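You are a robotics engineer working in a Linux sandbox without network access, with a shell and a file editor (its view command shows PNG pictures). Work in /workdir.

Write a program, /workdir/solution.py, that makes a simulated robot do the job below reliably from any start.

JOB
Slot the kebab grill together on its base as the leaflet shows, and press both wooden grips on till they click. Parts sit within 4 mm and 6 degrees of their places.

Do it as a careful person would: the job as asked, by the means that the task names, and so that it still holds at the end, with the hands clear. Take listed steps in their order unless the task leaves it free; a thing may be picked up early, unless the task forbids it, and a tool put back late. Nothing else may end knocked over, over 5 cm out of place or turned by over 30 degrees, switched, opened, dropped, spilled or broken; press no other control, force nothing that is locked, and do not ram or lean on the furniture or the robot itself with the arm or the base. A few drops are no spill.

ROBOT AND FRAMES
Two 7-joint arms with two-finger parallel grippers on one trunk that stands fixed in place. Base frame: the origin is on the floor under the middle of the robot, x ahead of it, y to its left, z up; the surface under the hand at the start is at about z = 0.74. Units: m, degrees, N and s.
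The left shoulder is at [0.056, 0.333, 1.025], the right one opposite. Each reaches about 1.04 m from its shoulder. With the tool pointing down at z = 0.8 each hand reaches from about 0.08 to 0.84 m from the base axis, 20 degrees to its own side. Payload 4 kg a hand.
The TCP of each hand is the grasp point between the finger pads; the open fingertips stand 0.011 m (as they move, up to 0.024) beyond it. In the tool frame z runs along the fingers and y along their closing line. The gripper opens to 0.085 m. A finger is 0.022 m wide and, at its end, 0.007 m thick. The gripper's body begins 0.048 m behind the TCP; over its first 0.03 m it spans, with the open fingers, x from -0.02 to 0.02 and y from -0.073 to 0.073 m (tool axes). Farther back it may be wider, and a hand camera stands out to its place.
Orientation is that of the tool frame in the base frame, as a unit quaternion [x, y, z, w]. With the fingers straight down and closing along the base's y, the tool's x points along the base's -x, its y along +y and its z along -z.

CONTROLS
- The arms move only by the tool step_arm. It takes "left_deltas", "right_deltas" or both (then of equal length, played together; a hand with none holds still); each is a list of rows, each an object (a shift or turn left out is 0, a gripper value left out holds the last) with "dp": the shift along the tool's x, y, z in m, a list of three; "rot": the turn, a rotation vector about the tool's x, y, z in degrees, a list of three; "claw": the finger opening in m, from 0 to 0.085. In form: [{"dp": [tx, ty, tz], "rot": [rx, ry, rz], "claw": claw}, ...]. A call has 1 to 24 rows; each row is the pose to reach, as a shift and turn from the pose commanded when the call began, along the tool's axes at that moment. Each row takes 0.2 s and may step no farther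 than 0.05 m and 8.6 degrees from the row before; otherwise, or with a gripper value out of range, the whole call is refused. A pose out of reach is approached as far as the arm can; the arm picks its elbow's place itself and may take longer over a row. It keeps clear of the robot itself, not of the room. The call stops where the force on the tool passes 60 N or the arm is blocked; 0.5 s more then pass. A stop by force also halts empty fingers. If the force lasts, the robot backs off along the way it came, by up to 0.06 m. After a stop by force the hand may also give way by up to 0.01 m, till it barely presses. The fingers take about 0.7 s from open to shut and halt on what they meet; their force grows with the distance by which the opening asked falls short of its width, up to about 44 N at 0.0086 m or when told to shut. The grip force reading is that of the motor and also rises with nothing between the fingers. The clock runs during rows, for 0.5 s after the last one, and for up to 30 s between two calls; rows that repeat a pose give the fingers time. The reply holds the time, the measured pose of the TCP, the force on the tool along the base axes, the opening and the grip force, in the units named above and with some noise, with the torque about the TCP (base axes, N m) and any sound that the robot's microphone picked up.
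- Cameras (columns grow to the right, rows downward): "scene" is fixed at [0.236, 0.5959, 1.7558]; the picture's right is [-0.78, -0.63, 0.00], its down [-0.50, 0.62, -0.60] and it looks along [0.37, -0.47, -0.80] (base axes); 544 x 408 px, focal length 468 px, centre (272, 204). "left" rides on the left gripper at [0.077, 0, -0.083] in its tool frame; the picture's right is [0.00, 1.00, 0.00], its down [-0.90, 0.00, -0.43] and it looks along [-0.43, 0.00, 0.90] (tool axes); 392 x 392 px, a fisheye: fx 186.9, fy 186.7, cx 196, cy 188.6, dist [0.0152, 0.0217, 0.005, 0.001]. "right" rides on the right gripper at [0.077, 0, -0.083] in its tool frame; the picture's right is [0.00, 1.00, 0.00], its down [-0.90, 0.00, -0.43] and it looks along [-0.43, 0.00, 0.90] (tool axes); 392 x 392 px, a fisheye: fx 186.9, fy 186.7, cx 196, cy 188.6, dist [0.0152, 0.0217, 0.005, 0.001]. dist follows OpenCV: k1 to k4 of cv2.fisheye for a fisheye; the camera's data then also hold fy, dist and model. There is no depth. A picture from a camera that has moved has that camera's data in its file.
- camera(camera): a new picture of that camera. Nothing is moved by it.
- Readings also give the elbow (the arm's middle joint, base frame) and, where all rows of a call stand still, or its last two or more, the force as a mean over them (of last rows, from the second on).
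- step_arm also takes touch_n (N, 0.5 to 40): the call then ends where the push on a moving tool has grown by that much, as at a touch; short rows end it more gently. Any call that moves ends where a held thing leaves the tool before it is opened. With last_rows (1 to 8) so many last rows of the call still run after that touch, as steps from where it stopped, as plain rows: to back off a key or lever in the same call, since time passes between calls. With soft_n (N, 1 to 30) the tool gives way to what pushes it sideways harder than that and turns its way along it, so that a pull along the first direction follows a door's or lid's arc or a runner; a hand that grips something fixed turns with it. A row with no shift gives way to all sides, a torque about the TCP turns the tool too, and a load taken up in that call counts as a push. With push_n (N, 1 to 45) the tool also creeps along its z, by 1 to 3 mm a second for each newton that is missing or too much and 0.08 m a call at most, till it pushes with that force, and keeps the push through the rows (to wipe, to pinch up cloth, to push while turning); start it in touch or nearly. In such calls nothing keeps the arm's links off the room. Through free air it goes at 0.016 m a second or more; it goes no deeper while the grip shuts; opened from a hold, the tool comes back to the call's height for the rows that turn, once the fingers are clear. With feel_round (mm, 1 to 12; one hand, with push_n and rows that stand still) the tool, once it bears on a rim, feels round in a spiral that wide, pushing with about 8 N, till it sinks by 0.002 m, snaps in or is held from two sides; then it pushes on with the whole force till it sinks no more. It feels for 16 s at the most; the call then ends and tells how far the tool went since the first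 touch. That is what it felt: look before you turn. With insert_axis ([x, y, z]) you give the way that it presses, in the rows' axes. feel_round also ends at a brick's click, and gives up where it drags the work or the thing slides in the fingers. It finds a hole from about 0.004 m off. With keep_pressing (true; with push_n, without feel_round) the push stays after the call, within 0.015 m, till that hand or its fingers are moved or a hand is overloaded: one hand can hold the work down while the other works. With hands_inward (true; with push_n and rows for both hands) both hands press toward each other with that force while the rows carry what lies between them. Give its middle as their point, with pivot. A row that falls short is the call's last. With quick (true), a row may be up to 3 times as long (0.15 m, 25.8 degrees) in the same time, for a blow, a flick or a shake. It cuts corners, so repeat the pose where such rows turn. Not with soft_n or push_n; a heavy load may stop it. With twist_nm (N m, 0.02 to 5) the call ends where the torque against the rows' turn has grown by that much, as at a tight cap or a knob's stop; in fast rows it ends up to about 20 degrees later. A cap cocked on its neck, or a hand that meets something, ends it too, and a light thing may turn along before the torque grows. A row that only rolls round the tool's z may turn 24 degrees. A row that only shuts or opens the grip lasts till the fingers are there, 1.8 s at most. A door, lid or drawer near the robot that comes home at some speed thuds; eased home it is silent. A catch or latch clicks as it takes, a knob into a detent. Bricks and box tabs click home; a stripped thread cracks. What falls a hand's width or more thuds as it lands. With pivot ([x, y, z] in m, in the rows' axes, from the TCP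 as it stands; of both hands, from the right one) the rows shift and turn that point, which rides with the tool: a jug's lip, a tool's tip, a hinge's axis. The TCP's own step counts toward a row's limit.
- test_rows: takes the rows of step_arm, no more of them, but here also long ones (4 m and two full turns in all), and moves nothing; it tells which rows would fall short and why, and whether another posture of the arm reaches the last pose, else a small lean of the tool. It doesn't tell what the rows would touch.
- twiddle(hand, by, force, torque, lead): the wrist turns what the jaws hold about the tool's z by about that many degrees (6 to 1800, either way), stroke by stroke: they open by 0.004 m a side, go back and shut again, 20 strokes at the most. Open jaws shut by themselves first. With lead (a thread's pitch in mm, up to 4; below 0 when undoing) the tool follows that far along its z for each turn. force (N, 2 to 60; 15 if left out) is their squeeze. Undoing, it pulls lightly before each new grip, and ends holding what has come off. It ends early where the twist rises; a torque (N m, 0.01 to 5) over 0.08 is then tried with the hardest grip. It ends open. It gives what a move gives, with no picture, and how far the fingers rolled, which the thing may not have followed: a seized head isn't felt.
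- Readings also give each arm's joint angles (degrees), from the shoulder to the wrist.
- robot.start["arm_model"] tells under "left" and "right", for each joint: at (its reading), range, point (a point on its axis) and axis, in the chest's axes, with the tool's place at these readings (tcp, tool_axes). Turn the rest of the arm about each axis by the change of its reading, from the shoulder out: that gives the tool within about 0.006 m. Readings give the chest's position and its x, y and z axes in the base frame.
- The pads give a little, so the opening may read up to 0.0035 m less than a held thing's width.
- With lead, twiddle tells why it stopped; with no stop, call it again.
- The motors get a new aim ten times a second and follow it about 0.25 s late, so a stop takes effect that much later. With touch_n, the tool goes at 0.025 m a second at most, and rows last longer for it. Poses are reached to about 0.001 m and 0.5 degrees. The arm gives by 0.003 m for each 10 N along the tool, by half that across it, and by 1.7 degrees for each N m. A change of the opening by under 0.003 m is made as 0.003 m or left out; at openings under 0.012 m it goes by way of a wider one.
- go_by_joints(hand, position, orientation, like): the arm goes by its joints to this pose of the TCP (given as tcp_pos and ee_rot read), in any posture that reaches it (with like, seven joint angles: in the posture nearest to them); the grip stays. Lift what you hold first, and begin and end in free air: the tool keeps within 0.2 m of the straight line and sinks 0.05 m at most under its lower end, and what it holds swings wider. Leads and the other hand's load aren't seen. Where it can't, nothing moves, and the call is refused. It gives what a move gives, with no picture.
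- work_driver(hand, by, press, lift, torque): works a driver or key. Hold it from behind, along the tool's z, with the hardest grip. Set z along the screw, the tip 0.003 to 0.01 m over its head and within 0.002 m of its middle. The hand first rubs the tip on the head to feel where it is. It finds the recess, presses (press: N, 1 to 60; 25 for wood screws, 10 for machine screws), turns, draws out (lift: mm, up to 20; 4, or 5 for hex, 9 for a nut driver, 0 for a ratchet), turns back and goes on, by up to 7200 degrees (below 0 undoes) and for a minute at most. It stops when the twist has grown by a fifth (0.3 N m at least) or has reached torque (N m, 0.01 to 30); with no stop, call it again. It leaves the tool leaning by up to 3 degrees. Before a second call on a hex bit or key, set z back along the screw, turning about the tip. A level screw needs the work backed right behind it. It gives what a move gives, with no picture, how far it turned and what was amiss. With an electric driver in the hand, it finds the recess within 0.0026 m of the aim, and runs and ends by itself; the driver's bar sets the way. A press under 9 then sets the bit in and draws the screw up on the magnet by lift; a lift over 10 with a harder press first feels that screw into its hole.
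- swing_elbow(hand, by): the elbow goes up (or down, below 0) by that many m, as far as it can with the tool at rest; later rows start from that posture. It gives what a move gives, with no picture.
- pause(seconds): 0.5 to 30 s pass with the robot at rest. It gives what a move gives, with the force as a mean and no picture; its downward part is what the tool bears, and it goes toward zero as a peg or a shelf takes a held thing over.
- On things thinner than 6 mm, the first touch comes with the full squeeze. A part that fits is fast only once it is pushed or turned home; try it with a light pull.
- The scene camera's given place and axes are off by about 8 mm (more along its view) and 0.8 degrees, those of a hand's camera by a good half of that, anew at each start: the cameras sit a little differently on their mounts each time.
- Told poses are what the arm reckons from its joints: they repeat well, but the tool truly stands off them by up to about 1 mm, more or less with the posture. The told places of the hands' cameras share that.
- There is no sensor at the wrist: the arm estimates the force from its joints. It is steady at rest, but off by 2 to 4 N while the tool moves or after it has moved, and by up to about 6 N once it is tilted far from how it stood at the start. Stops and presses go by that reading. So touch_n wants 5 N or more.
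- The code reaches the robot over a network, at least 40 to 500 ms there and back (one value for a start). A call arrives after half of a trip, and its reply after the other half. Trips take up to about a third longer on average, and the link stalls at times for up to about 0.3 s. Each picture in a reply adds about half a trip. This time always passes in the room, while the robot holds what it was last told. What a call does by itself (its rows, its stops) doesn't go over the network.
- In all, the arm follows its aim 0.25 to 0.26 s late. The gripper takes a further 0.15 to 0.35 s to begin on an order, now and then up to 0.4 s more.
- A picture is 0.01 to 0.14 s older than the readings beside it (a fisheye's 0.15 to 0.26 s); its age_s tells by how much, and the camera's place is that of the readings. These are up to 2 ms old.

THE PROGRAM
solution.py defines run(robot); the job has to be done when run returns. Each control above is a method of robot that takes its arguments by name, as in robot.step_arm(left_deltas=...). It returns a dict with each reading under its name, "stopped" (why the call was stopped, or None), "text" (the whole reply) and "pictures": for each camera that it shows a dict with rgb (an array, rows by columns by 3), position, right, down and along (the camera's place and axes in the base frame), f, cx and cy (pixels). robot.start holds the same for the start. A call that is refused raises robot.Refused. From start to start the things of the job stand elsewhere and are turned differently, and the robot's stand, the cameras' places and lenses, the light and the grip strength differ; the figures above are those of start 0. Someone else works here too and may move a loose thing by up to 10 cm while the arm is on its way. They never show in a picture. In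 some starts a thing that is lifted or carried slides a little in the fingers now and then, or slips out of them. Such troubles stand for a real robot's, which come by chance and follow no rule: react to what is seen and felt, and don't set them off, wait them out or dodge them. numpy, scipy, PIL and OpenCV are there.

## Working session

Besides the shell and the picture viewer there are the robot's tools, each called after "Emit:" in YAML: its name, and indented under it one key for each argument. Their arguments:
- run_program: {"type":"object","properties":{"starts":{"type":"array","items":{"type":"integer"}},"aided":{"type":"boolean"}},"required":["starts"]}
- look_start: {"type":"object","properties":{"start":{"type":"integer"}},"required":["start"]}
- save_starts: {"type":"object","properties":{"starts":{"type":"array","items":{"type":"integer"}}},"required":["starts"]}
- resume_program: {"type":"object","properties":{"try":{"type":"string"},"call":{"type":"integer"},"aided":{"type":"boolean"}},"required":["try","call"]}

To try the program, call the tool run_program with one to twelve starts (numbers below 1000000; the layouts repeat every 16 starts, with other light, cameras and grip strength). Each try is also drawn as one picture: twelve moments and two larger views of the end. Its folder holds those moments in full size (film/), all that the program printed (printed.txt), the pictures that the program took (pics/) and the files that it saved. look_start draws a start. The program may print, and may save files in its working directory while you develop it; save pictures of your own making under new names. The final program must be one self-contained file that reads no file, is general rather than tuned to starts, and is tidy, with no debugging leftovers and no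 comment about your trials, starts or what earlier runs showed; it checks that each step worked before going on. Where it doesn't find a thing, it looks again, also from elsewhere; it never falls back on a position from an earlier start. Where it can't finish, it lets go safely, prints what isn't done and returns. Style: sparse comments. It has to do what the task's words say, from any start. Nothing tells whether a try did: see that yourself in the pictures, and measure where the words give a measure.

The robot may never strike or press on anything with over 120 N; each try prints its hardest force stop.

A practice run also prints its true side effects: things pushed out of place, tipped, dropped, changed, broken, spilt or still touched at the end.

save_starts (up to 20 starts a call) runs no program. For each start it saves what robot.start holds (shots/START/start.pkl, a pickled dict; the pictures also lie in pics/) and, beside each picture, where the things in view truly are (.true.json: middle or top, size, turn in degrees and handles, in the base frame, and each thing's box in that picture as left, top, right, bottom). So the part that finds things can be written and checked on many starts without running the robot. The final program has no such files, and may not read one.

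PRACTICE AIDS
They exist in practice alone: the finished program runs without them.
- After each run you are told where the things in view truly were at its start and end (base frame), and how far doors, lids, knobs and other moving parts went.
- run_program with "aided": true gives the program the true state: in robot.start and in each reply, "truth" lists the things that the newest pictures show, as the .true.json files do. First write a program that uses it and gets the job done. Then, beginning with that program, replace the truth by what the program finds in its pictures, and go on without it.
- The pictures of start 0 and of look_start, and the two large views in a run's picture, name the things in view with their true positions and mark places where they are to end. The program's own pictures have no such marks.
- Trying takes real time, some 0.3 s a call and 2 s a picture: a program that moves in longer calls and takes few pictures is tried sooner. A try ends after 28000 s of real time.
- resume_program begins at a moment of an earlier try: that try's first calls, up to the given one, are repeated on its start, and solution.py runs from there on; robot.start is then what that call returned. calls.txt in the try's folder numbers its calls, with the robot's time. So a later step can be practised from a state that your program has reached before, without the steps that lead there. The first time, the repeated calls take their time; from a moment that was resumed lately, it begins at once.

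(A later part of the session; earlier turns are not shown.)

```bash
cd /workdir && wc -l src/*.py && cat src/e_arm.py
```

```text
   87 src/a_geom.py
  142 src/b_shapes.py
  219 src/c_sight.py
  179 src/d_search.py
  198 src/e_arm.py
  255 src/f_bench.py
  400 src/g_hand.py
  333 src/h_job.py
 1813 total
# Arms

UPPER_ARM, FOREARM, WRIST = 0.4208, 0.3143, 0.3095
NEAREST, FARTHEST = 0.31, 0.724
CLEAR = 0.93


class Trouble(Exception):
    """A step that did not go as it should."""


def aim(head, lean=0.0):
    """Tool axes: fingers down, the camera toward head and raised by lean."""
    return rz(head) @ rv(-lean * Y) @ np.diag([1.0, -1, -1])


def raised(pose, height):
    return Pose(at(pose.t, max(pose.t[2], height)), pose.R)


def swing_and_twist(R):
    axis = np.cross(-Z, R[:, 2])
    swing = axis / (norm(axis) + 1e-12) * angle(-Z, R[:, 2])
    return swing, heading((rv(-swing) @ R)[:, 0])


def corner(a, b, opposite):
    return math.degrees(math.acos(np.clip((a * a + b * b - opposite ** 2) / (2 * a * b), -1, 1)))


class Arm:
    def __init__(self, robot, readings, name):
        self.robot, self.readings, self.name = robot, readings, name
        self.shoulder = readings['chest position'] + at(readings['arm_model'][name]['point'][0], 0)
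        self.side = np.sign(self.shoulder[1])
        self.home = Pose([0.28, 0.52 * self.side, 1.08], aim(30 * self.side))
        self.bound = math.inf  # how far out to its own side the wrist may go
        self.mount = Link(CAMERA, (4, 4, 5, 0.5, 0.5, 0.5))
        self.heard = ''

    def read(self, key):
        return np.array(self.readings[f'{self.name}_{key}'])

    @property
    def pose(self):
        return Pose(self.read('tcp_pos'), Rotation.from_quat(self.read('ee_rot')).as_matrix())

    @property
    def gap(self):
        return float(self.read('finger_gap'))

    @property
    def push(self):
        return self.read('ft_force')[2]

    def stretch(self, tool):
        return tool.t - WRIST * tool.R[:, 2] - self.shoulder

    def posture(self, tool):
        """Joint angles for this pose with the elbow straight up."""
        w = self.stretch(tool)
        shoulder, elbow = angle(w, Z) - corner(UPPER_ARM, norm(w), FOREARM), 180 - corner(UPPER_ARM, FOREARM, norm(w))
        R = (rz(heading(w)) @ rv((shoulder + elbow) * Y)).T @ tool.R @ rz(180)
        roll = wrap(heading(R[:, 2]), 180)
        R = rz(-roll) @ R
        pitch = math.degrees(math.atan2(R[0, 2], R[2, 2]))
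        turn = heading((rv(-pitch * Y) @ R)[:, 0])
        return np.array([-self.side * heading(w), shoulder, 0, elbow, self.side * roll, pitch, self.side * turn])

    def strain(self, *tools):
        """How hard the worst of these poses is to reach."""
        worst = 0.0
        for tool in tools:
            w = self.stretch(tool)
            span, across = norm(w), -self.side * tool.t[1]
            if not NEAREST < span < FARTHEST or across > 0.3 or self.side * (self.shoulder + w)[1] > self.bound:
                return math.inf
            pitch, turn = abs(self.posture(tool)[5:])
            if pitch > 108 or turn > 160:
                return math.inf
            excess = np.array([span - 0.69, turn - 120, 15 - pitch, across - 0.1]) / [0.01, 20, 15, 0.1]
            worst = max(worst, excess.clip(0).sum())
        return worst

    def outline(self, tool):
        """Points along the middle of the hand, its camera and the forearm."""
        w = self.stretch(tool)
        elbow = self.shoulder + rz(heading(w)) @ rv(self.posture(tool)[1] * Y) @ Z * UPPER_ARM
        return np.concatenate([tool(lattice([0], [0], np.linspace(0, -WRIST, 9))), [tool(CAMERA.t)],
                               np.linspace(self.shoulder + w, elbow, 8)])

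    def eased(self, tool):
        """The pose, tilted about the TCP as far as the arm needs to reach it."""
        out = tool.t - self.shoulder
        span, bend = norm(self.stretch(tool)), angle(out, tool.R[:, 2])
        if NEAREST <= span <= FARTHEST:
            return tool
        axis = np.cross(out, tool.R[:, 2])
        wanted = corner(norm(out), WRIST, np.clip(span, NEAREST, FARTHEST))
        return Pose(tool.t, rv(axis / norm(axis) * (wanted - bend)) @ tool.R)

    def call(self, control, **arguments):
        reply = getattr(self.robot, control)(**arguments)
        self.readings.update(reply)
        self.heard += ' '.join(line for line in reply['text'].splitlines() if 'heard' in line)
        if 'left the tool' in reply['text']:
            raise Trouble('the part slipped out of the fingers')
        return reply['stopped']

    def path(self, start, goal, step):
        (swing0, twist0), (swing1, twist1) = swing_and_twist(start.R), swing_and_twist(goal.R)
        turn = wrap(twist1 - twist0)
        a, b = self.posture(self.eased(start)), self.posture(self.eased(goal))
        if abs(turn) > 10:
            wanted = self.side * (a[6] - b[6] + a[0] - b[0])
            turn += 360 * round((wanted - turn) / 360)
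        n = math.ceil(max(norm(goal.t - start.t) / step, (abs(turn) + norm(swing1 - swing0)) / 6.5, 1e-9))
        return [Pose(start.t + (goal.t - start.t) * k, rv(swing0 + (swing1 - swing0) * k) @ aim(twist0 + turn * k))
                for k in np.arange(1, n + 1) / n]

    def step(self, start, poses, claw=None, **options):
        rows = [{'dp': d.t.tolist(), 'rot': rotvec(d.R).tolist()} for d in (start.inv() * pose for pose in poses)]
        if claw is not None:
            rows[0]['claw'] = claw
        return self.call('step_arm', **{f'{self.name}_deltas': rows}, **options)

    def follow(self, poses, **options):
        """Runs through the poses; tells whether the last one was reached."""
        start = self.pose
        for k in range(0, len(poses), 24):
            stopped, start = self.step(start, poses[k:k + 24], **options), poses[k:k + 24][-1]
            if not stopped and not start.near(self.pose, 0.015, 5) and start.near(self.pose, 0.04, 8):
                stopped = self.step(self.pose, [start, start], **options)  # the arm had given way to a load
            if stopped or not start.near(self.pose, 0.015, 5):
                return False
        return True

    def move(self, *goals, step=0.04, **options):
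        poses = [self.pose]
        for goal in goals:
            poses += self.path(poses[-1], goal, step)
        return self.follow([self.eased(p) for p in poses[1:] + poses[-1:]], **options)

    def go(self, *goals, exact=False, **options):
        if not self.move(*goals, **options):
            raise Trouble(f'the {self.name} arm was held up: {self.readings["stopped"]}')
        for _ in range(3 * exact):
            if self.eased(goals[-1]).near(self.pose, 0.0005, 0.25):
                break
            self.go(goals[-1])

    def cross(self, goal, height, exact=False, **options):
        """Up to this height, across and down to the goal."""
        if not self.pose.near(goal, 0.012, 10, level=True):
            over = raised(goal, height)
            if not self.move(raised(self.pose, height), over, **options):
                if self.readings['stopped']:
                    raise Trouble(f'the {self.name} arm met something on its way')
                self.jump(goal, height)
                self.go(over, **options)
        self.go(goal, exact=exact, **options)

    def jump(self, goal, height=CLEAR):
        """Goes by the joints to over the goal, into the posture that all moves reckon with."""
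        height = max(height, CLEAR + 0.04) + 0.06  # the tool sags on the way
        if not self.move(raised(self.pose, height)) and self.pose.t[2] < height - 0.06:
            self.move(Pose(at(self.pose.t, height), aim(swing_and_twist(self.pose.R)[1])))
        over = self.eased(raised(goal, height))
        with contextlib.suppress(self.robot.Refused):
            self.call('go_by_joints', hand=self.name, position=over.t.tolist(), like=self.posture(over).tolist(),
                      orientation=Rotation.from_matrix(over.R).as_quat().tolist())

    def travel(self, goal, claw=None):
        """Takes the empty hand to the goal, over everything that stands on the table."""
        askew = abs(self.read('joint angles') - self.posture(self.eased(self.pose))).max() > 70
        if askew or not self.pose.near(goal, 0.2, 45, level=True):
            self.jump(goal)
        self.cross(goal, CLEAR + 0.04, claw=claw, exact=True)

    def park(self):
        if not self.pose.near(self.home, 0.01, 5):
            self.jump(self.home)
            self.cross(self.home, CLEAR + 0.04)

    def shift(self, d):
        self.go(self.pose.shifted(d), step=0.004)

    def sink(self, goal):
        """Down to the goal in small steps, or till something bears the hand."""
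        self.shift(-2 * MM * Z)
        free = self.push
        for height in np.arange(goal.t[2], self.pose.t[2] - MM, 3 * MM)[::-1]:
            self.go(raised(goal, height))
            if self.push - free > 3.5:
                break

    def claw(self, opening):
        self.call('step_arm', **{f'{self.name}_deltas': [{'claw': opening}]})
```

```bash
cd /workdir && cat src/h_job.py
```

```text
# The job

RIM_HOLDS = [hold for spot in [(x, y, 42, 0) for x in range(-80, 81, 20) for y in (-88.4, 88.4)]
             + [(x, y, 42, 90) for x in (-148.5, 148.5) for y in (-20, 0, 20)]
             for hold in holds(*spot, (0, 15, 30, 45), 3, 24)]
HANDLE_HOLDS = [hold for x in (-76.6, 76.6) for hold in holds(x, 0, 40, 90, (0, 15, 30, 45), 13, 35)]
ROLL_HOLDS = holds(0, 0, 0, 90, [-25], 76, 85)
TOPPLE_HOLDS = holds(7, 0, 55, 0, [-25], 24, 46) + holds(0, 7, 55, 90, [-25], 24, 46)
PASSES = lattice((0.48, 0.58), (-0.1, 0.05, 0.2), range(0, 360, 30), (0, -25, 25, -50, 50), (0, -45, 45, -90, 90))


def grip_holds(grip):
    """All holds that serve to move a grip about, also where it lies close to something."""
    if on_end(grip):
        return holds(0, 0, 68, 0, range(0, 46, 15), 24, 42) + holds(0, 0, 68, 90, range(0, 46, 15), 24, 42)
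    width = 26 if 45 < grip.pose.tilt < 135 else 22
    return (holds(0, 0, 27, 0, range(0, 51, 10), width, 46) + holds(0, 0, 0, 90, range(-30, 46, 15), 76, 85, 3)
            + [hold for x in (-24, 24) for hold in holds(x, 0, 27, 0, range(-45, 46, 15), width, 40, 3)])


class Job(Hands):
    def spots(self, grip, obstacles):
        """Free poses for a grip on the table as it is rolled now: roomy, near and well away from the edge first."""
        found = []
        for point in lattice(np.arange(0.3, 0.72, 0.025), np.arange(-0.5, 0.35, 0.025)):
            depth = cv2.pointPolygonTest(self.ground, tuple(point), True)
            clear = room(at(point, TABLE + 0.02)[None], obstacles)
            if depth > 0.02 and clear > 0.03:
                found.append((0.3 * norm(point - centre(grip)[:2]) - 3 * min(clear, 0.12) - min(depth, 0.12), *point))
        for (_, x, y), yaw in itertools.product(sorted(found), range(0, 360, 30)):
            pose = flat(x, y, TABLE, yaw) * footing(grip).inv() * grip.pose
            if room(pose(GRIP.hull), obstacles) > 0.018:
                yield fixed(GRIP, pose)

    def setting(self, grip, wanted, obstacles):
        """A way to move a grip to a spot that is as wanted, else to one that both arms reach."""
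        def shared(spot):
            return len({way.arm for way in self.ways(spot, grip_holds(spot)[:6], obstacles) if way.cost < 1.5}) == 2

        ways = sorted(self.ways(grip, grip_holds(grip)), key=lambda way: way.cost)[:6]
        for test in (wanted, shared) if ways else ():
            for spot in self.spots(grip, obstacles):
                able = [way for way in ways if way.arm.strain(way.tool(spot.pose)) < 1.5]
                for way in able if able and test(spot) else ():
                    if hand_room(way.tool(spot.pose), way.opening, self.besides(grip)) > 0.008:
                        way.goal = spot.pose
                        return way
        return None

    def rolling(self, grip, obstacles, limit=2.0):
        """A way to give a grip a quarter turn toward upright."""
        options = []
        for way in () if grip.tumbled else self.ways(grip, TOPPLE_HOLDS if on_end(grip) else ROLL_HOLDS, obstacles):
            forward = rz(way.tool().yaw) @ X
            R = rv(90 * np.cross(forward, Z)) @ grip.pose.R
            way.goal = Pose(at(centre(grip) - R @ GRIP.middle, TABLE - (GRIP.rim @ R[2]).min()), R)
            tools = way.tool(), way.tool(way.goal), way.tool(way.goal).shifted(0.04 * Z)
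            cost = way.arm.strain(*tools)
            if (forward @ grip.pose.R[:, 2] > -0.5 and cost < limit
                    and min(hand_room(tool, way.opening, obstacles) for tool in tools) > 0.03):
                options.append((cost + way.cost, way))
        return options and cheapest(options)[1]

    def headroom(self, way, goal):
        """The lowest height at which hand and grip pass everything on their way."""
        arm, obstacles = way.arm, self.besides(way.part)
        for height in np.arange(max(arm.pose.t[2], goal.t[2]) + 0.03, CLEAR + 0.05, 0.015):
            tools = map(arm.eased, arm.path(raised(arm.pose, height), raised(goal, height), 0.02))
            if all(min(hand_room(tool, way.width, obstacles), room((tool * way.held)(GRIP.hull), obstacles)) > 0.018
                   for tool in tools):
                return height
        return None

    def relay(self, way):
        """Puts a grip down again at the way's goal."""
        if self.take(way):
            arm, goal = way.arm, way.tool(way.goal)
            self.carry(way, goal.shifted(0.02 * Z), self.headroom(way, goal))
            arm.sink(goal)
            self.release(way, way.opening)
            self.loose.append(fixed(GRIP, way.goal))
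            arm.go(arm.pose.shifted(0.04 * Z), step=0.02)

    def advance_grip(self):
        """Fits a grip that stands upright in reach, or else brings one a step nearer to that."""
        def fitting(grip):
            options = [(*self.fitting(self.ways(grip, obstacles=obstacles), self.base.pose * place), place)
                       for place in self.vacant(GRIP)]
            return cheapest(option for option in options if option[0] < 7)

        for grip in sorted(self.lying(GRIP)[::-1], key=lambda grip: grip.pose.tilt > 45):
            obstacles = self.besides(grip)
            if grip.pose.tilt > 45:
                way = self.rolling(grip, obstacles) or self.setting(
                    grip, lambda spot: self.rolling(spot, obstacles, 0.8), obstacles)
            elif option := fitting(grip):
                return self.take(option[1]) and self.install(option[1], option[3])
            else:
                way = self.setting(grip, fitting, obstacles)
            if way:
                return self.relay(way)
        raise Trouble('no grip is in reach')

    def worst_strain(self, base, ways):
        """The strain of the hardest step that is left, were the base at this pose."""
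        worst = 0.0
        for shape, parts in ways.items():
            table = [[self.fitting(part, base * place)[0] for place in self.vacant(shape)] for part in parts]
            worst = max(worst, min(max((row[k] for k, row in enumerate(rows)), default=0)
                                   for rows in itertools.permutations(table)))
            if worst == math.inf:
                break
        return worst

    def nearer(self, part, strain, obstacles):
        """If the strain is too much where a part lies, the nearest free pose at which it is not."""
        options = [(strain(part.pose) - 0.7, None)]
        for d in sorted(lattice(np.arange(-0.2, 0.021, 0.01), np.arange(-0.1, 0.101, 0.01), [0]), key=norm):
            if options[-1][0] < 2.2 + 10 * norm(d):
                break
            goal = part.pose.shifted(d)
            if norm(d) > 0.015 and room(goal(part.shape.hull), obstacles) > 0.012:
                options.append((strain(goal) + 10 * norm(d), goal))
        return (cheapest(options) or [None, None])[1]

    def base_goal(self):
        ways = {shape: [list(self.ways(part, obstacles=[])) for part in self.lying(shape)] for shape in (END, SIDE, COAL)}
        for shape, choice in (GRID, WIRE_HOLDS), (GRIP, HANDLING[GRIP].holds):
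            anywhere = [Way(hold.cost, self.arms[1], fixed(shape, Pose()), hold.tool, hold) for hold in choice]
            ways[shape] = [anywhere] * len(PLACES[shape])
        for part in itertools.chain(*ways.values()):
            least = min((way.cost for way in part), default=0)
            for way in part:
                way.cost = 0.5 * (way.cost - least)
        obstacles = [body for body in self.besides(*self.grill) if body.shape is not GRIP]
        return self.nearer(self.base, lambda pose: self.worst_strain(pose, ways), obstacles)

    def grid_goal(self, grid):
        def strain(pose):
            return min((way.cost for way in self.ways(fixed(GRID, pose), WIRE_HOLDS, [])), default=math.inf)

        return grid.pose.t[2] < TABLE + 0.005 and grid.pose.tilt < 3 and self.nearer(grid, strain, self.besides(grid))

    def drag(self, part, goal, choice):
        """Slides a part straight to the goal, pinching it where the pull passes near its middle."""
        pull, options = at(goal.t - part.pose.t, 0), []
        for way in self.ways(part, choice):
            lever = way.tool()(way.pads.t) - centre(part)
            options.append((way.cost + way.arm.strain(way.tool(goal)) + 60 * abs(np.cross(lever, pull)[2]) / norm(pull)
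                            + (lever @ pull < 0), way))
        if not cheapest(options):
            raise Trouble(f'the {part.shape.name} is out of reach')
        _, way = cheapest(options)
        if self.take(way):
            arm, start = way.arm, way.arm.pose
            try:
                arm.go(start.shifted(pull), step=0.008, touch_n=40)
            finally:
                part.chain[0].renew(arm.pose * start.inv() * part.pose)
                self.release(way, way.opening)
            arm.travel(self.lookout(way))
            self.locate(part, [self.look(arm)])

    def recentre(self, place):
        offset, grid = self.offset(place), fixed(GRID, self.fitted.pop(place).pose)
        try:
            self.drag(grid, grid.pose.shifted(-offset), WIRE_HOLDS)
        finally:
            self.enter(GRID, place)
        self.inspect(self.way.arm)

    def make_room(self):
        """One step toward having the base in reach and no grip in its way; true once that is so."""
        goal = self.base_goal()
        swept = [fixed(BASE, Pose(t, self.base.pose.R))
                 for t in np.linspace(self.base.pose.t, (goal or self.base.pose).t, 4)]
        built = [fixed(shape, swept[-1].pose * place) for shape in PLACES for place in PLACES[shape]]

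        def clear(grip):
            ways = self.ways(grip, grip_holds(grip), [swept[-1], *built, *self.furniture])
            return room(grip.pose(GRIP.hull), swept) > (0.015 if goal else 0) and any(way.cost < 2.5 for way in ways)

        for grip in self.lying(GRIP):
            way = not clear(grip) and self.setting(grip, clear, swept + built + self.besides(grip))
            if way:
                return self.relay(way)
        return not goal or self.drag(self.base, goal, RIM_HOLDS)

    def placing(self, ways):
        """Cost, way and vacant place of the easiest fitting of a plate that is held over its middle."""
        options = [(*self.fitting([way], self.base.pose * place)[:2], place) for way in ways
                   if way.held.R[2, 2] < -0.6 and abs(way.held.inv().t[0]) < 0.04 for place in self.vacant(way.part.shape)]
        return cheapest(options) or (math.inf, None, None)

    def passing(self, way):
        """Cost and way for the other hand to take a held plate over, at a pose in the air."""
        def effort(way, pose):
            tool, twist = way.tool(pose), abs(way.twist(pose))
            if twist > 0.025:
                return math.inf
            return way.arm.strain(tool, way.tool(pose, 0.09)) + 60 * twist + (angle(tool.R[:, 2], -Z) / 70) ** 2

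        shape, taker, takings, options = way.part.shape, self.other(way.arm), [], []
        giver = KDTree(hand(way.held.inv(), way.opening))
        for hold, turn in itertools.product(HANDLING[shape].holds + FACE_HOLDS[shape], TURNS):
            onward = Way(hold.cost, taker, fixed(shape, Pose()), turn * hold.tool, hold)
            clear = min(giver.query(hand(onward.tool(off=off), hold.opening))[0].min() for off in (0, 0.03, 0.06))
            if clear > 0.008:
                takings.append((min(self.placing([onward])[0], 15 + hold.cost) + 200 * max(0.02 - clear, 0), onward))
        takings = sorted(takings, key=lambda taking: taking[0])[:8]
        for x, y, yaw, tip, spin in PASSES:
            R = rz(yaw) @ rv(tip * X) @ rv(spin * Y)
            pose = Pose([x, y, CLEAR - (shape.rim @ R[2]).min()] - at(R @ shape.middle, 0), R)
            tool, strain = way.tool(pose), effort(way, pose)
            for cost, onward in takings if strain < 6 else ():
                cost, other = cost + strain + effort(onward, pose), onward.tool(pose)
                if cost < math.inf:
                    clear = norm(way.arm.outline(tool)[3:, None] - taker.outline(other)[3:], axis=2).min()
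                    crossed = max(0, 0.1 + way.arm.side * (tool.R[1, 2] - other.R[1, 2]))
                    options.append((5 + cost + 5 * crossed if clear > 0.135 else math.inf, onward, pose))
        cost, onward, pose = cheapest(options) or (math.inf, None, None)
        if onward:
            onward.part = Body(shape, Link(pose), tumbled=True)
        return cost, onward

    def hand_over(self, way, onward):
        """Gives the way in which the plate is held afterward: the old one if it has swung in the fingers."""
        giver, taker, part, reckoned = way.arm, onward.arm, onward.part, way.held
        taker.park()
        self.carry(way, way.tool(part.pose))
        taker.travel(onward.tool(off=0.1), onward.opening)
        part.chain[0].renew(self.hanging(way, [self.look(giver), self.look(taker)]).pose)
        way.held = giver.pose.inv() * part.pose
        if not way.held.near(reckoned, 0.012, 8):
            return way
        taker.go(onward.tool(off=0.06), onward.tool(), step=0.008)
        taker.claw(0.0)
        if not onward.gripped:
            taker.claw(onward.opening)
            taker.go(onward.tool(off=0.1), step=0.008)
            raise Trouble(f'the {part.shape.name} could not be handed over')
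        onward.origin = onward.tool(flat(*way.origin.t[:2], TABLE + 0.03, part.pose.yaw))
        self.release(way, way.opening)
        self.way = onward
        giver.go(giver.pose * Pose(0.1 * way.back), step=0.01)
        return onward

    def rescuing(self, part):
        """The way to take a fallen plate that leads to its place most easily."""
        ways = list(self.ways(part, FACE_HOLDS[part.shape] + FLAT_HOLDS[part.shape]))
        for way in ways:
            way.cost += 60 * abs(way.twist(part.pose)) + 3 * (way.lifted().held is not way.held)
        return cheapest((way.cost + min(self.placing([way.lifted()])[0], self.passing(way.lifted())[0]), way)
                        for way in sorted(ways, key=lambda way: way.cost)[:10])

    def rescue(self, way):
        """Takes a fallen plate as it lies and passes it from hand to hand till it can be fitted."""
        if not self.take(way):
            return None
        way.held = way.lifted().held
        way.origin = way.origin.shifted(max(TABLE - (way.origin * way.held)(way.part.shape.rim)[:, 2].min(), 0) * Z)
        for _ in range(5):
            (cost, _, place), (detour, onward) = self.placing([way]), self.passing(way)
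            if cost < detour:
                return self.install(way, place)
            if onward:
                way = self.hand_over(way, onward)
        raise Trouble(f'the {way.part.shape.name} cannot be brought into a fitting hold')

    def step(self):
        """Does the next thing that the leaflet calls for, or what has to come before it."""
        if self.astray:
            return self.recentre(*self.astray)
        if self.unclicked:
            return self.click(self.unclicked[0])
        shape = next(shape for shape in PLACES if self.vacant(shape))
        parts, places = self.lying(shape), self.vacant(shape)
        if len(parts) < (len(places) if self.setbacks < 3 and shape is not GRIP else 1):
            raise Trouble(f'the {shape.name} is not to be seen')
        if not self.fitted and not self.make_room():
            return None
        if shape is GRIP:
            return self.advance_grip()
        if shape is GRID and (goal := self.grid_goal(*parts)):
            return self.drag(*parts, goal, HANDLE_HOLDS)
        for part in parts if shape in FACE_HOLDS else ():
            if part.tumbled and self.placing(self.ways(part))[0] > 8 and (option := self.rescuing(part)):
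                return self.rescue(option[1])
        table = {(part, place): self.fitting(self.ways(part), self.base.pose * place) for part in parts for place in places}
        options = []
        for (part, place), (cost, way, _) in table.items():
            rest = sum(min(table[key][0], 20) for key in table if not {part, place} & {*key})
            blocked = room((self.base.pose * place)(shape.hull), [p for p in self.loose if p is not part]) < 0.005
            options.append((cost + rest + 30 * blocked - 9 * part.tumbled, way, place))
        if not cheapest(options):
            raise Trouble(f'the {shape.name} is out of reach')
        _, way, place = cheapest(options)
        return self.take(way) and self.install(way, place)

    def undone(self):
        return ([f'{shape.name} not fitted' for shape in PLACES for _ in self.vacant(shape)]
                + ['wire grid off its place'] * len(self.astray)
                + ['wooden grip not clicked home'] * len(self.unclicked))

    def work(self, attempt):
        views = self.tour(attempt)
        if self.ground is None:
            self.survey(views)
        else:
            self.review(views, around(self.spot, 0.14 + 0.04 * self.setbacks) if self.spot is not None else AREA)
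        idle = 0
        while left := self.undone():
            self.step()
            idle += 1
            if self.undone() != left:
                idle = self.setbacks = 0
            elif idle > 12:
                raise Trouble('the work makes no headway')


def run(robot):
    job = Job(robot)
    for attempt in itertools.count():
        try:
            job.work(attempt)
        except Exception as trouble:
            job.setbacks += 1
            print(f'Setback: {trouble}')
        finally:
            job.let_go()
        if not job.undone() or job.setbacks > 6 or attempt > 30:
            break
    print('Not done: ' + ', '.join(job.undone()) if job.undone() else 'The grill is put together.')
```

```bash
cd /workdir && cat src/g_hand.py
```

```text
# Taking, carrying and fitting one part

# back: whence the hand comes. felt: the fingertips go on till they touch what lies under them.
Hold = collections.namedtuple('Hold', 'cost tool width opening back felt', defaults=[Z, False])
# hover and mouths: the heights over its place at which a part is sighted, and where it can catch (mm).
# nudges: shifts to try where it catches (mm). slide: how far it may sit off in the fingers.
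Handling = collections.namedtuple('Handling', 'holds hover mouths nudges slide')


def holds(x, y, z, yaw, leans, width, opening, cost=0.0, spare=2.0):
    """Tool poses that put the pads on one spot of a part, the fingertips clear of the table. Lengths in mm."""
    found = []
    for lean in leans:
        sin, cos = math.sin(math.radians(lean)), math.cos(math.radians(lean))
        height = max(z * MM, fingertip(width * MM) * cos + 0.011 * abs(sin) + spare * MM)
        tool = flat(x * MM, y * MM, 0, yaw) * Pose([-0.012 * sin, 0, height], aim(0, lean))
        found.append(Hold(cost + abs(lean) / 20, tool, width * MM, opening * MM))
    return found


def edge_holds(xs, z, width):
    """Pinches of a plate by two edges, with the hand over its face and the fingertips past its middle."""
    leans, cants = (0, -15, 15, -30, 30), (0, -10, 10, -20, 20)
    for x, yaw, lean, cant, depth in itertools.product(xs, (0, 180), leans, cants, (2.5, 7, 13)):
        R = rv(-90 * X) @ aim(yaw, lean) @ rv(cant * X)
        deep = depth + width / 2 * abs(R[1, 1]) * math.cos(math.radians(cant))
        span = (width * math.cos(math.radians(cant)) + 3 * abs(R[1, 1])) * MM
        tool = Pose(MM * np.array([x, 0, z]), R) * Pose((deep * MM / -R[1, 2] - fingertip(span)) * Z)
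        yield Hold((abs(lean) + abs(cant)) / 10 + (13 - depth) / 5, tool, span, 85 * MM, -R[:, 2], True)


def ledge_holds():
    """Pinches across or along one of an end plate's ledges, with the fingertips' low corners on its face."""
    for x, (yaw, width), turn, lean in itertools.product((-41, 41), ((0, 3), (90, 18)), (0, 180), range(-45, 46, 15)):
        R, side = rv(-90 * X) @ aim(yaw + turn, lean), math.copysign(1, -lean)
        aside = rv(-90 * X) @ aim(yaw + turn) @ X * side * 11 / (1 + (lean / 15) ** 2)
        low = MM * (np.array([x, 2, 41.5]) + aside)
        tool = Pose(low - R @ [side * 0.011, 0, fingertip(width * MM)], R)
        yield Hold(abs(lean) / 10 + width / 18, tool, width * MM, (width + 17) * MM, Y, True)


def face_holds(shape, *spots):
    """Pinches of a plate by its faces, at spots given by x, z and the turn from up to outward."""
    for (x, z, out), turn, yaw in itertools.product(spots, (-40, -20, 0, 20, 40), (0, 180)):
        tool = Pose(MM * np.array([x, 0, z]), rv((out + turn) * Y) @ aim(yaw))
        yield Hold(15 * norm(tool.t - shape.middle) + abs(turn) / 40, tool, 3 * MM, 24 * MM, -tool.R[:, 2])


CROSS = np.array([(1, 0), (-1, 0), (0, 1), (0, -1)])
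PLATE_SLIDE = 4, 0.3, 4, 0.25, 3, 0.2
SLIDES, SWINGS = ([Pose([x * MM, 0, z * MM], rv(pitch * Y)) for x, z, pitch in lattice(*spans)] for spans in (
    (range(-12, 13, 3), range(-28, 3, 2), range(-15, 16, 3)), ((-6, 0, 6), (-12, -6, 0, 6), range(0, 360, 4))))
WIRE_SPOTS = [(x, y, abs(x) / 12 + abs(y) / 40) for x, y in lattice((0, -18, 18, -34, 34), (0, -26.35, 26.35, -52.7, 52.7))]
WIRE_HOLDS = [hold for x, y, cost in WIRE_SPOTS for hold in holds(x, y, 0, 0, [0], 56.2, 70, cost + 0.3, 0.7)]
DEEP_HOLDS = [hold for x, y, cost in WIRE_SPOTS for hold in holds(x, y, 0, 0, range(-30, 31, 15), 56.2, 70, cost, -7)]
HANDLING = {
    END: Handling(holds(0, 0, 134, 0, range(0, 41, 10), 3, 28), 40, (24, 18),
                  [(1.3, 0), (-1.3, 0), (2.6, 0), (-2.6, 0)], PLATE_SLIDE),
    SIDE: Handling([hold for x in (0, -20, 20) for hold in holds(x, 0, 64, 0, range(0, 36, 7), 3, 28, abs(x) / 5)],
                   88, (74, 40, 34), [(0, 1), (0, -1), (1.5, 0), (-1.5, 0)], PLATE_SLIDE),
    COAL: Handling(holds(0, 0, 36, 0, range(0, 31, 10), 3, 30), 120, (107, 77), 2 * CROSS, (4, 0.5, 3, 0.7, 3, 0.5)),
    GRID: Handling(WIRE_HOLDS + DEEP_HOLDS, 44, (34,), 3 * CROSS, (2, 0.3, 1, 0.4, 1.5, 0.3)),
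    GRIP: Handling(holds(0, 0, 27, 0, range(0, 51, 10), 22, 46), 27, (15,),
                   [(0, 0.8), (0, -0.8), (2.5, 0), (-2.5, 0)], (1, 0.3, 2, 0.5, 0.6, 0.3))}

FACE_HOLDS = {END: [*face_holds(END, (0, 140, 0), (76, 100, 45), (76, 70, 90), (76, 40, 90), (70, 12, 135), (0, 32, 180))],
              SIDE: [*face_holds(SIDE, (0, 70, 0), (60, 70, 0), (100, 70, 0), (132, 68, 45), (132, 40, 90),
                                 (60, 10, 180), (0, 10, 180))]}
FLAT_HOLDS = {END: [*ledge_holds()], SIDE: [*edge_holds((-20, 20, -45, 45, -70, 70, -95, 95), 40, 80)]}


class Way:
    """One way to take a part: the arm, the part's pose in the tool and the fingers' openings."""

    def __init__(self, cost, arm, part, tool, hold):
        self.cost, self.arm, self.part = cost, arm, part
        self.width, self.opening, self.felt = hold.width, hold.opening, hold.felt
        self.held, self.back = tool.inv() * part.pose, hold.tool.R.T @ hold.back
        depth = fingertip(hold.width) - 0.004 if hold.felt else 0.012
        self.pads = Pose(depth * Z, np.column_stack([np.cross(Y, self.back), Y, self.back]))
        self.origin = self.goal = None

    def tool(self, pose=None, off=0.0):
        return (pose or self.part.pose) * self.held.inv() * Pose(off * self.back)

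    def twist(self, pose):
        """The lever with which the part's weight turns it between the pads."""
        tool = self.tool(pose)
        return np.cross(pose(self.part.shape.middle) - tool(self.pads.t), -Z) @ tool.R[:, 1]

    def lifted(self):
        """The same hold once the part has swung as far as its weight takes it."""
        way, tool = copy.copy(self), self.tool()
        braced = self.felt and self.part.shape is END
        if abs(self.twist(self.part.pose)) > (0.048 if braced else 0.028):
            while abs(twist := way.twist(tool * way.held)) > 0.012:
                way.held = way.pads * Pose(R=rv(math.copysign(2, twist) * Y)) * way.pads.inv() * way.held
        return way

    @property
    def loaded(self):
        return self.arm.gap > max(self.width - 0.0045, 0.001)

    @property
    def gripped(self):
        return self.loaded and self.arm.gap < self.width + min(self.width - 0.001, 0.0045)


def cheapest(options):
    return min((option for option in options if option[0] < math.inf), key=lambda option: option[0], default=None)


class Hands(Bench):
    def __init__(self, robot):
        super().__init__(robot)
        self.way, self.misses, self.spot, self.setbacks = None, [], None, 0

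    def ways(self, part, choice=None, obstacles=None):
        obstacles = self.besides(part) if obstacles is None else obstacles
        frame = footing(part)
        for hold, turn in itertools.product(choice or HANDLING[part.shape].holds, TURNS):
            tool = frame * turn * hold.tool
            strains = [arm.strain(tool, tool.shifted(0.025 * Z)) for arm in self.arms]
            stages = [(tool, hold.opening), (tool.shifted(0.003 * hold.felt * Z), hold.width),
                      (frame * turn * hold.tool.shifted(0.04 * hold.back), hold.opening)]
            clear = min(strains) < math.inf and min(hand_room(*stage, obstacles) for stage in stages)
            if clear > 0.001:
                cost = hold.cost + max(0.012 / clear - 0.8, 0) + sum(tool.near(miss, 0.015, 15) for miss in self.misses)
                yield from (Way(cost + strain, arm, part, tool, hold)
                            for arm, strain in zip(self.arms, strains) if strain < math.inf)

    def fitting(self, ways, pose):
        """Cost, way and half turn that bring a part to this pose most easily."""
        options = []
        for way, turn in itertools.product(ways, TURNS):
            seat = way.tool(pose * turn)
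            hover = seat.shifted(HANDLING[way.part.shape].hover * MM * Z)
            options.append((way.cost + way.arm.strain(seat, hover), way, turn))
        return cheapest(options) or (math.inf, None, None)

    def lookout(self, way):
        """A pose of the hand at which its camera has the part in clear view."""
        options = []
        for turn, lean, y in itertools.product((0, -40, 40), (0, 15, 30), (-0.11, 0.11)):
            R = aim(way.tool().yaw + turn, lean)
            aside = centre(way.part) + y * R[:, 1]
            tool = Pose(aside + R[:, 2] * (CLEAR + 0.05 - aside[2]) / R[2, 2], R)
            span = norm(way.arm.stretch(tool))
            options.append((min(way.arm.strain(tool), 9) + (abs(turn) + lean) / 60 + 2 * abs(span - 0.5), tool))
        return cheapest(options)[1]

    def sight(self, way):
        """Looks at the part from above and from close by; gives the pose over it, unless it lies otherwise."""
        arm, part, reckoned = way.arm, way.part, way.part.pose
        self.other(arm).park()
        arm.travel(self.lookout(way), way.opening)
        views = [self.look(arm)]
        self.locate(part, views)
        if not part.pose.near(reckoned, 0.015, 10):
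            return None
        reckoned, rise = part.pose, (way.held(part.shape.rim) @ way.back).max() + 0.045
        arm.travel(way.tool(off=rise))
        views.append(self.look(arm))
        there = self.track(part, views[1:]) > 0.5 and part.pose.near(reckoned, 0.008, 5)
        if there:
            self.track(part, views)
        else:
            self.misses.append(way.tool(reckoned))
            part.chain[0].renew(reckoned)
        if part.shape is GRIP and not on_end(part):
            rolled = rolled_right(views, part, self.besides(part))
            if there or rolled.score > 0.6:
                part.chain[0].renew(rolled.pose)
        return way.tool(off=rise) if there and part.pose.near(reckoned, 0.01, 20) else None

    def take(self, way):
        self.way, arm = way, way.arm
        over = self.sight(way)
        if not over:
            return False
        tool = way.tool()
        arm.go(over, exact=True)
        arm.move(way.tool(off=-0.006 if way.felt else 0.003), step=0.005, touch_n=6 if way.felt else 9)
        if arm.pose.near(tool, 0.007, 3):
            if not way.felt:
                arm.go(tool, exact=True)
            arm.claw(max(way.width - 0.009, 0))
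            if way.gripped:
                way.origin = tool
                return True
            arm.claw(way.opening)
        self.misses.append(tool)
        arm.go(over)
        return False

    def lift(self, way):
        """Draws a part clear of what it rests on; one that wedges in the rack is pulled another way."""
        start, up = way.arm.pose, footing(way.part).R[:, 2]
        swing = max(TABLE - (start * way.held)(way.part.shape.rim)[:, 2].min(), 0)
        self.loose.remove(way.part)
        for direction in (up, Z, 2 * Z - up) if up[2] > 0.85 else (Z, Z):
            if way.arm.move(start.shifted(0.025 * direction + swing * Z), step=0.008):
                return
        raise Trouble(f'the {way.part.shape.name} is stuck')

    def carry(self, way, goal, height=None):
        arm, part = way.arm, way.part
        if part in self.loose:
            self.lift(way)
        load = np.concatenate([way.held(part.shape.rim), hand(Pose(), way.width)])
        hang = max(-(load @ tool.R[2]).min() for tool in (arm.pose, goal))
        if part.shape in FACE_HOLDS and angle(arm.pose.R[:, 2], goal.R[:, 2]) > 50:
            arm.jump(goal, CLEAR + hang)
        arm.cross(goal, height or CLEAR + max(hang, 0.04), step=0.03)
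        if not way.loaded:
            raise Trouble(f'the {part.shape.name} was lost on the way')

    def release(self, way, opening):
        way.origin = None
        way.arm.claw(opening)

    def vantage(self, way, seat, hover):
        """Where the free hand sees the held part and its place side on, clear of the working arm."""
        watcher, target = self.other(way.arm), (seat * way.held)(way.part.shape.middle)
        worker = np.concatenate([way.arm.outline(tool) for tool in (seat, hover)])
        options = []
        for bearing, distance, side in itertools.product(range(0, 360, 10), (0.16, 0.2, 0.24, 0.3), (-90, 90)):
            out = rz(bearing) @ X
            R = rv(np.cross(Z, out) * 20) @ aim(bearing + side)
            tool = Pose(at(target + distance * out + 0.04 * rz(bearing - side) @ X, CLEAR + 0.04), R)
            cost = watcher.strain(tool) + 4 * abs(np.cross(out, seat.R[:, 1])[2]) + 15 * distance + max(out[0], 0) * 4
            if cost < math.inf:
                clear = norm(watcher.outline(tool)[:, None] - worker, axis=2).min()
                options.append((cost + max(0.17 - clear, 0) * 100 if clear > 0.135 else math.inf, tool))
        if not cheapest(options):
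            raise Trouble('the free hand cannot get a view of the place')
        return cheapest(options)[1]

    def aimed_place(self, shape, place):
        """Where a part has to go as the end plates really stand."""
        nominal = self.base.pose * place
        if shape is END:
            return nominal
        ends = [self.fitted[socket].pose for socket in PLACES[END]]
        height = {SIDE: 0.1, COAL: 0.11, GRID: 0.07, GRIP: 0.15}[shape] * Z
        if shape is GRIP:
            end = ends[PLACES[GRIP].index(place)]
            return flat(*end(height)[:2], nominal.t[2], end.yaw)
        a, b = (end(height) for end in ends)
        return flat(*((a + b) / 2)[:2], self.base.pose.t[2], heading(b - a)) * place

    def watch(self, arm, *held):
        """Pictures from both hands, with the grill refitted to them."""
        views = [self.look(arm), self.look(self.other(arm))]
        views[1].tool.renew(views[1].tool.pose, (1.5, 1.5, 1.5, 0.3, 0.3, 0.3))
        self.locate(self.base, views, held)
        return views

    def inspect(self, arm):
        """The grid's wires are easily mistaken for the plates' edges, so its fit is begun from several sides."""
        def fit_from(x):
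            grid.chain[1].set(x)
            self.track(self.base, views)
            return -grid.score, grid.chain[1].x

        views = self.watch(arm)
        for grid in (part for part in self.grill if part.shape is GRID):
            fit_from(cheapest([fit_from(k * np.eye(6)[0]) for k in (0, -2, 2)])[1])

    def hanging(self, way, views):
        """The held part, wherever it has slid between the pads; the first view is that of its own hand."""
        shape, tumbled, pads, tool, tries = way.part.shape, way.part.tumbled, way.pads, views[0].tool, []
        slack = (4, 1, 4, 2, 3, 1) if way.felt else HANDLING[shape].slide
        slides = SLIDES + SWINGS * (tumbled and shape in FACE_HOLDS)
        poses = [tool.pose * pads * slid * pads.inv() * way.held for slid in slides]
        match = edge_match(views, shape, np.array([p.R for p in poses]), np.array([p.t for p in poses]), tumbled)
        for slid in [Pose()] + [slides[k] for k in np.argsort(-match)[:24:3]]:
            part = Body(shape, tool, Link(pads * slid, slack), Link(pads.inv() * way.held), tumbled=tumbled)
            refit(views, [part], self.besides())
            part.rating = part.score - 0.1 * bool(tries)
            tries.append(part)
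        part = best_of(tries)
        if part.score < (0.3 if shape is GRIP else 0.5):
            raise Trouble(f'the {shape.name} hangs askew in the fingers')
        return part

    def gauge(self, way, place, turn):
        """Sees how the part sits in the fingers; gives the tool pose at which it is home."""
        arm, shape = way.arm, way.part.shape
        views = self.watch(arm, fixed(shape, arm.pose * way.held))
        part = self.hanging(way, views)
        fit(views, [part, loosen(self.base, 4, 2), *self.fitted.values()], self.loose, reaches=(4, 2.5, 2))
        way.held = views[0].tool.pose.inv() * part.pose
        return arm.pose * views[0].tool.pose.inv() * way.tool(self.aimed_place(shape, place) * turn)

    def lower(self, way, seat):
        """Feels the part down into its place in small steps; where it catches, tries again a little aside."""
        arm, handling = way.arm, HANDLING[way.part.shape]
        nudges = [(seat * way.held).R @ at(nudge, 0) * MM for nudge in handling.nudges]
        height, aside = handling.mouths[0] + 6, np.zeros(3)
        arm.go(seat.shifted((height + 2) * MM * Z), step=0.01, exact=True)
        arm.shift(-2 * MM * Z)
        free = arm.push
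        while height > 0:
            ahead = max(mouth for mouth in (*handling.mouths, 3) if mouth < height + 9)
            step = np.clip(height - ahead - 3, 2, 8)
            arm.shift(-step * MM * Z)
            height -= step
            if arm.push - free > 3.5:
                stands = (arm.pose.t[2] - seat.t[2]) / MM
                if stands <= 9 or not nudges:
                    return stands <= 9
                rise = 7 + max(stands - height, 0)
                arm.shift(rise * MM * Z)
                arm.shift(nudges[0] - aside)
                arm.shift(-2 * MM * Z)
                height, aside = height + rise - 2, nudges.pop(0)
        return True

    def insert(self, way, place):
        """Brings the held part over its place and into it, watched by the other hand."""
        arm, watcher, up = way.arm, self.other(way.arm), HANDLING[way.part.shape].hover * MM * Z
        turn = self.fitting([way], self.base.pose * place)[2] or Pose()
        seat = way.tool(self.base.pose * place * turn)
        for _ in range(6):
            hover = seat.shifted(up)
            if not all(arm.eased(tool).near(tool, 1, 1) for tool in (seat, hover)):
                raise Trouble('the grill is out of reach')
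            if way.part in self.loose or not hover.near(arm.pose, 0.025, 12):
                watcher.park()
                self.carry(way, hover)
                watcher.travel(self.vantage(way, seat, hover), 0.0)
            arm.go(hover, step=0.01, exact=True)
            seat = self.gauge(way, place, turn)
            if seat.shifted(up).near(hover, 0.006, 2):
                base = self.base.pose
                if self.lower(way, seat) and self.watch(arm) and base.near(self.base.pose, 0.008, 3):
                    return
                arm.go(raised(arm.pose, hover.t[2]), step=0.005)
        raise Trouble(f'the {way.part.shape.name} does not go in')

    def press(self, arm, limit):
        """Pushes straight down, harder and harder, till the grip clicks."""
        start, free, arm.heard = arm.pose, arm.push, ''
        for _ in range(30):
            if 'snap' in arm.heard or arm.push - free > limit or arm.pose.t[2] < start.t[2] - 0.012:
                break
            arm.shift(at(0.5 * (start.t - arm.pose.t), -0.002))
        arm.shift(max(arm.push - free, 0) * 0.0004 * Z)
        return 'snap' in arm.heard

    def install(self, way, place):
        arm, shape = way.arm, way.part.shape
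        self.insert(way, place)
        if shape is GRIP and self.press(arm, 30):
            self.clicked.add(place)
        self.release(way, way.width + 0.014)
        arm.go(raised(arm.pose, CLEAR + 0.04), step=0.02, exact=True)
        self.enter(shape, place)
        self.inspect(arm)
        if not self.confirm(place, 0.6 if shape is GRID else 0.4):
            raise Trouble(f'the {shape.name} does not sit right')
        self.other(arm).park()

    def click(self, place):
        """Presses a grip home with shut fingers."""
        top = self.fitted[place].pose(0.026 * Z)
        options = []
        for arm, head, lean in itertools.product(self.arms, range(0, 360, 15), (0, 15, 30, 45)):
            R = aim(head, lean)
            tool = Pose(top - R @ [-0.011 * (lean > 0), 0, fingertip(0)], R)
            options.append((min(arm.strain(tool, tool.shifted(0.02 * Z)), 99) + lean / 10, arm, tool))
        _, arm, tool = cheapest(options)
        self.other(arm).park()
        arm.travel(tool.shifted(0.03 * Z), 0.0)
        arm.sink(tool)
        clicked = self.press(arm, 48)
        arm.go(tool.shifted(0.04 * Z))
        if not clicked:
            raise Trouble('a grip did not click')
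        self.clicked.add(place)

    def let_go(self):
        """Puts back what is still held and parks both hands."""
        way, self.way = self.way, None
        if way:
            with contextlib.suppress(Trouble, self.robot.Refused):
                self.other(way.arm).park()
                if way.origin and way.loaded:
                    self.misses.append(way.origin)
                    self.carry(way, way.origin.shifted(0.05 * Z))
                    way.arm.go(way.origin.shifted(0.02 * Z), step=0.008)
                    way.arm.sink(way.origin)
            self.spot = centre(way.part) if way.part in self.loose else way.arm.pose.t
            self.doubtful.append(way.part)
            if way.origin and way.loaded:
                self.release(way, way.opening)
        for arm in self.arms:
            with contextlib.suppress(Trouble, self.robot.Refused):
                arm.park()
```

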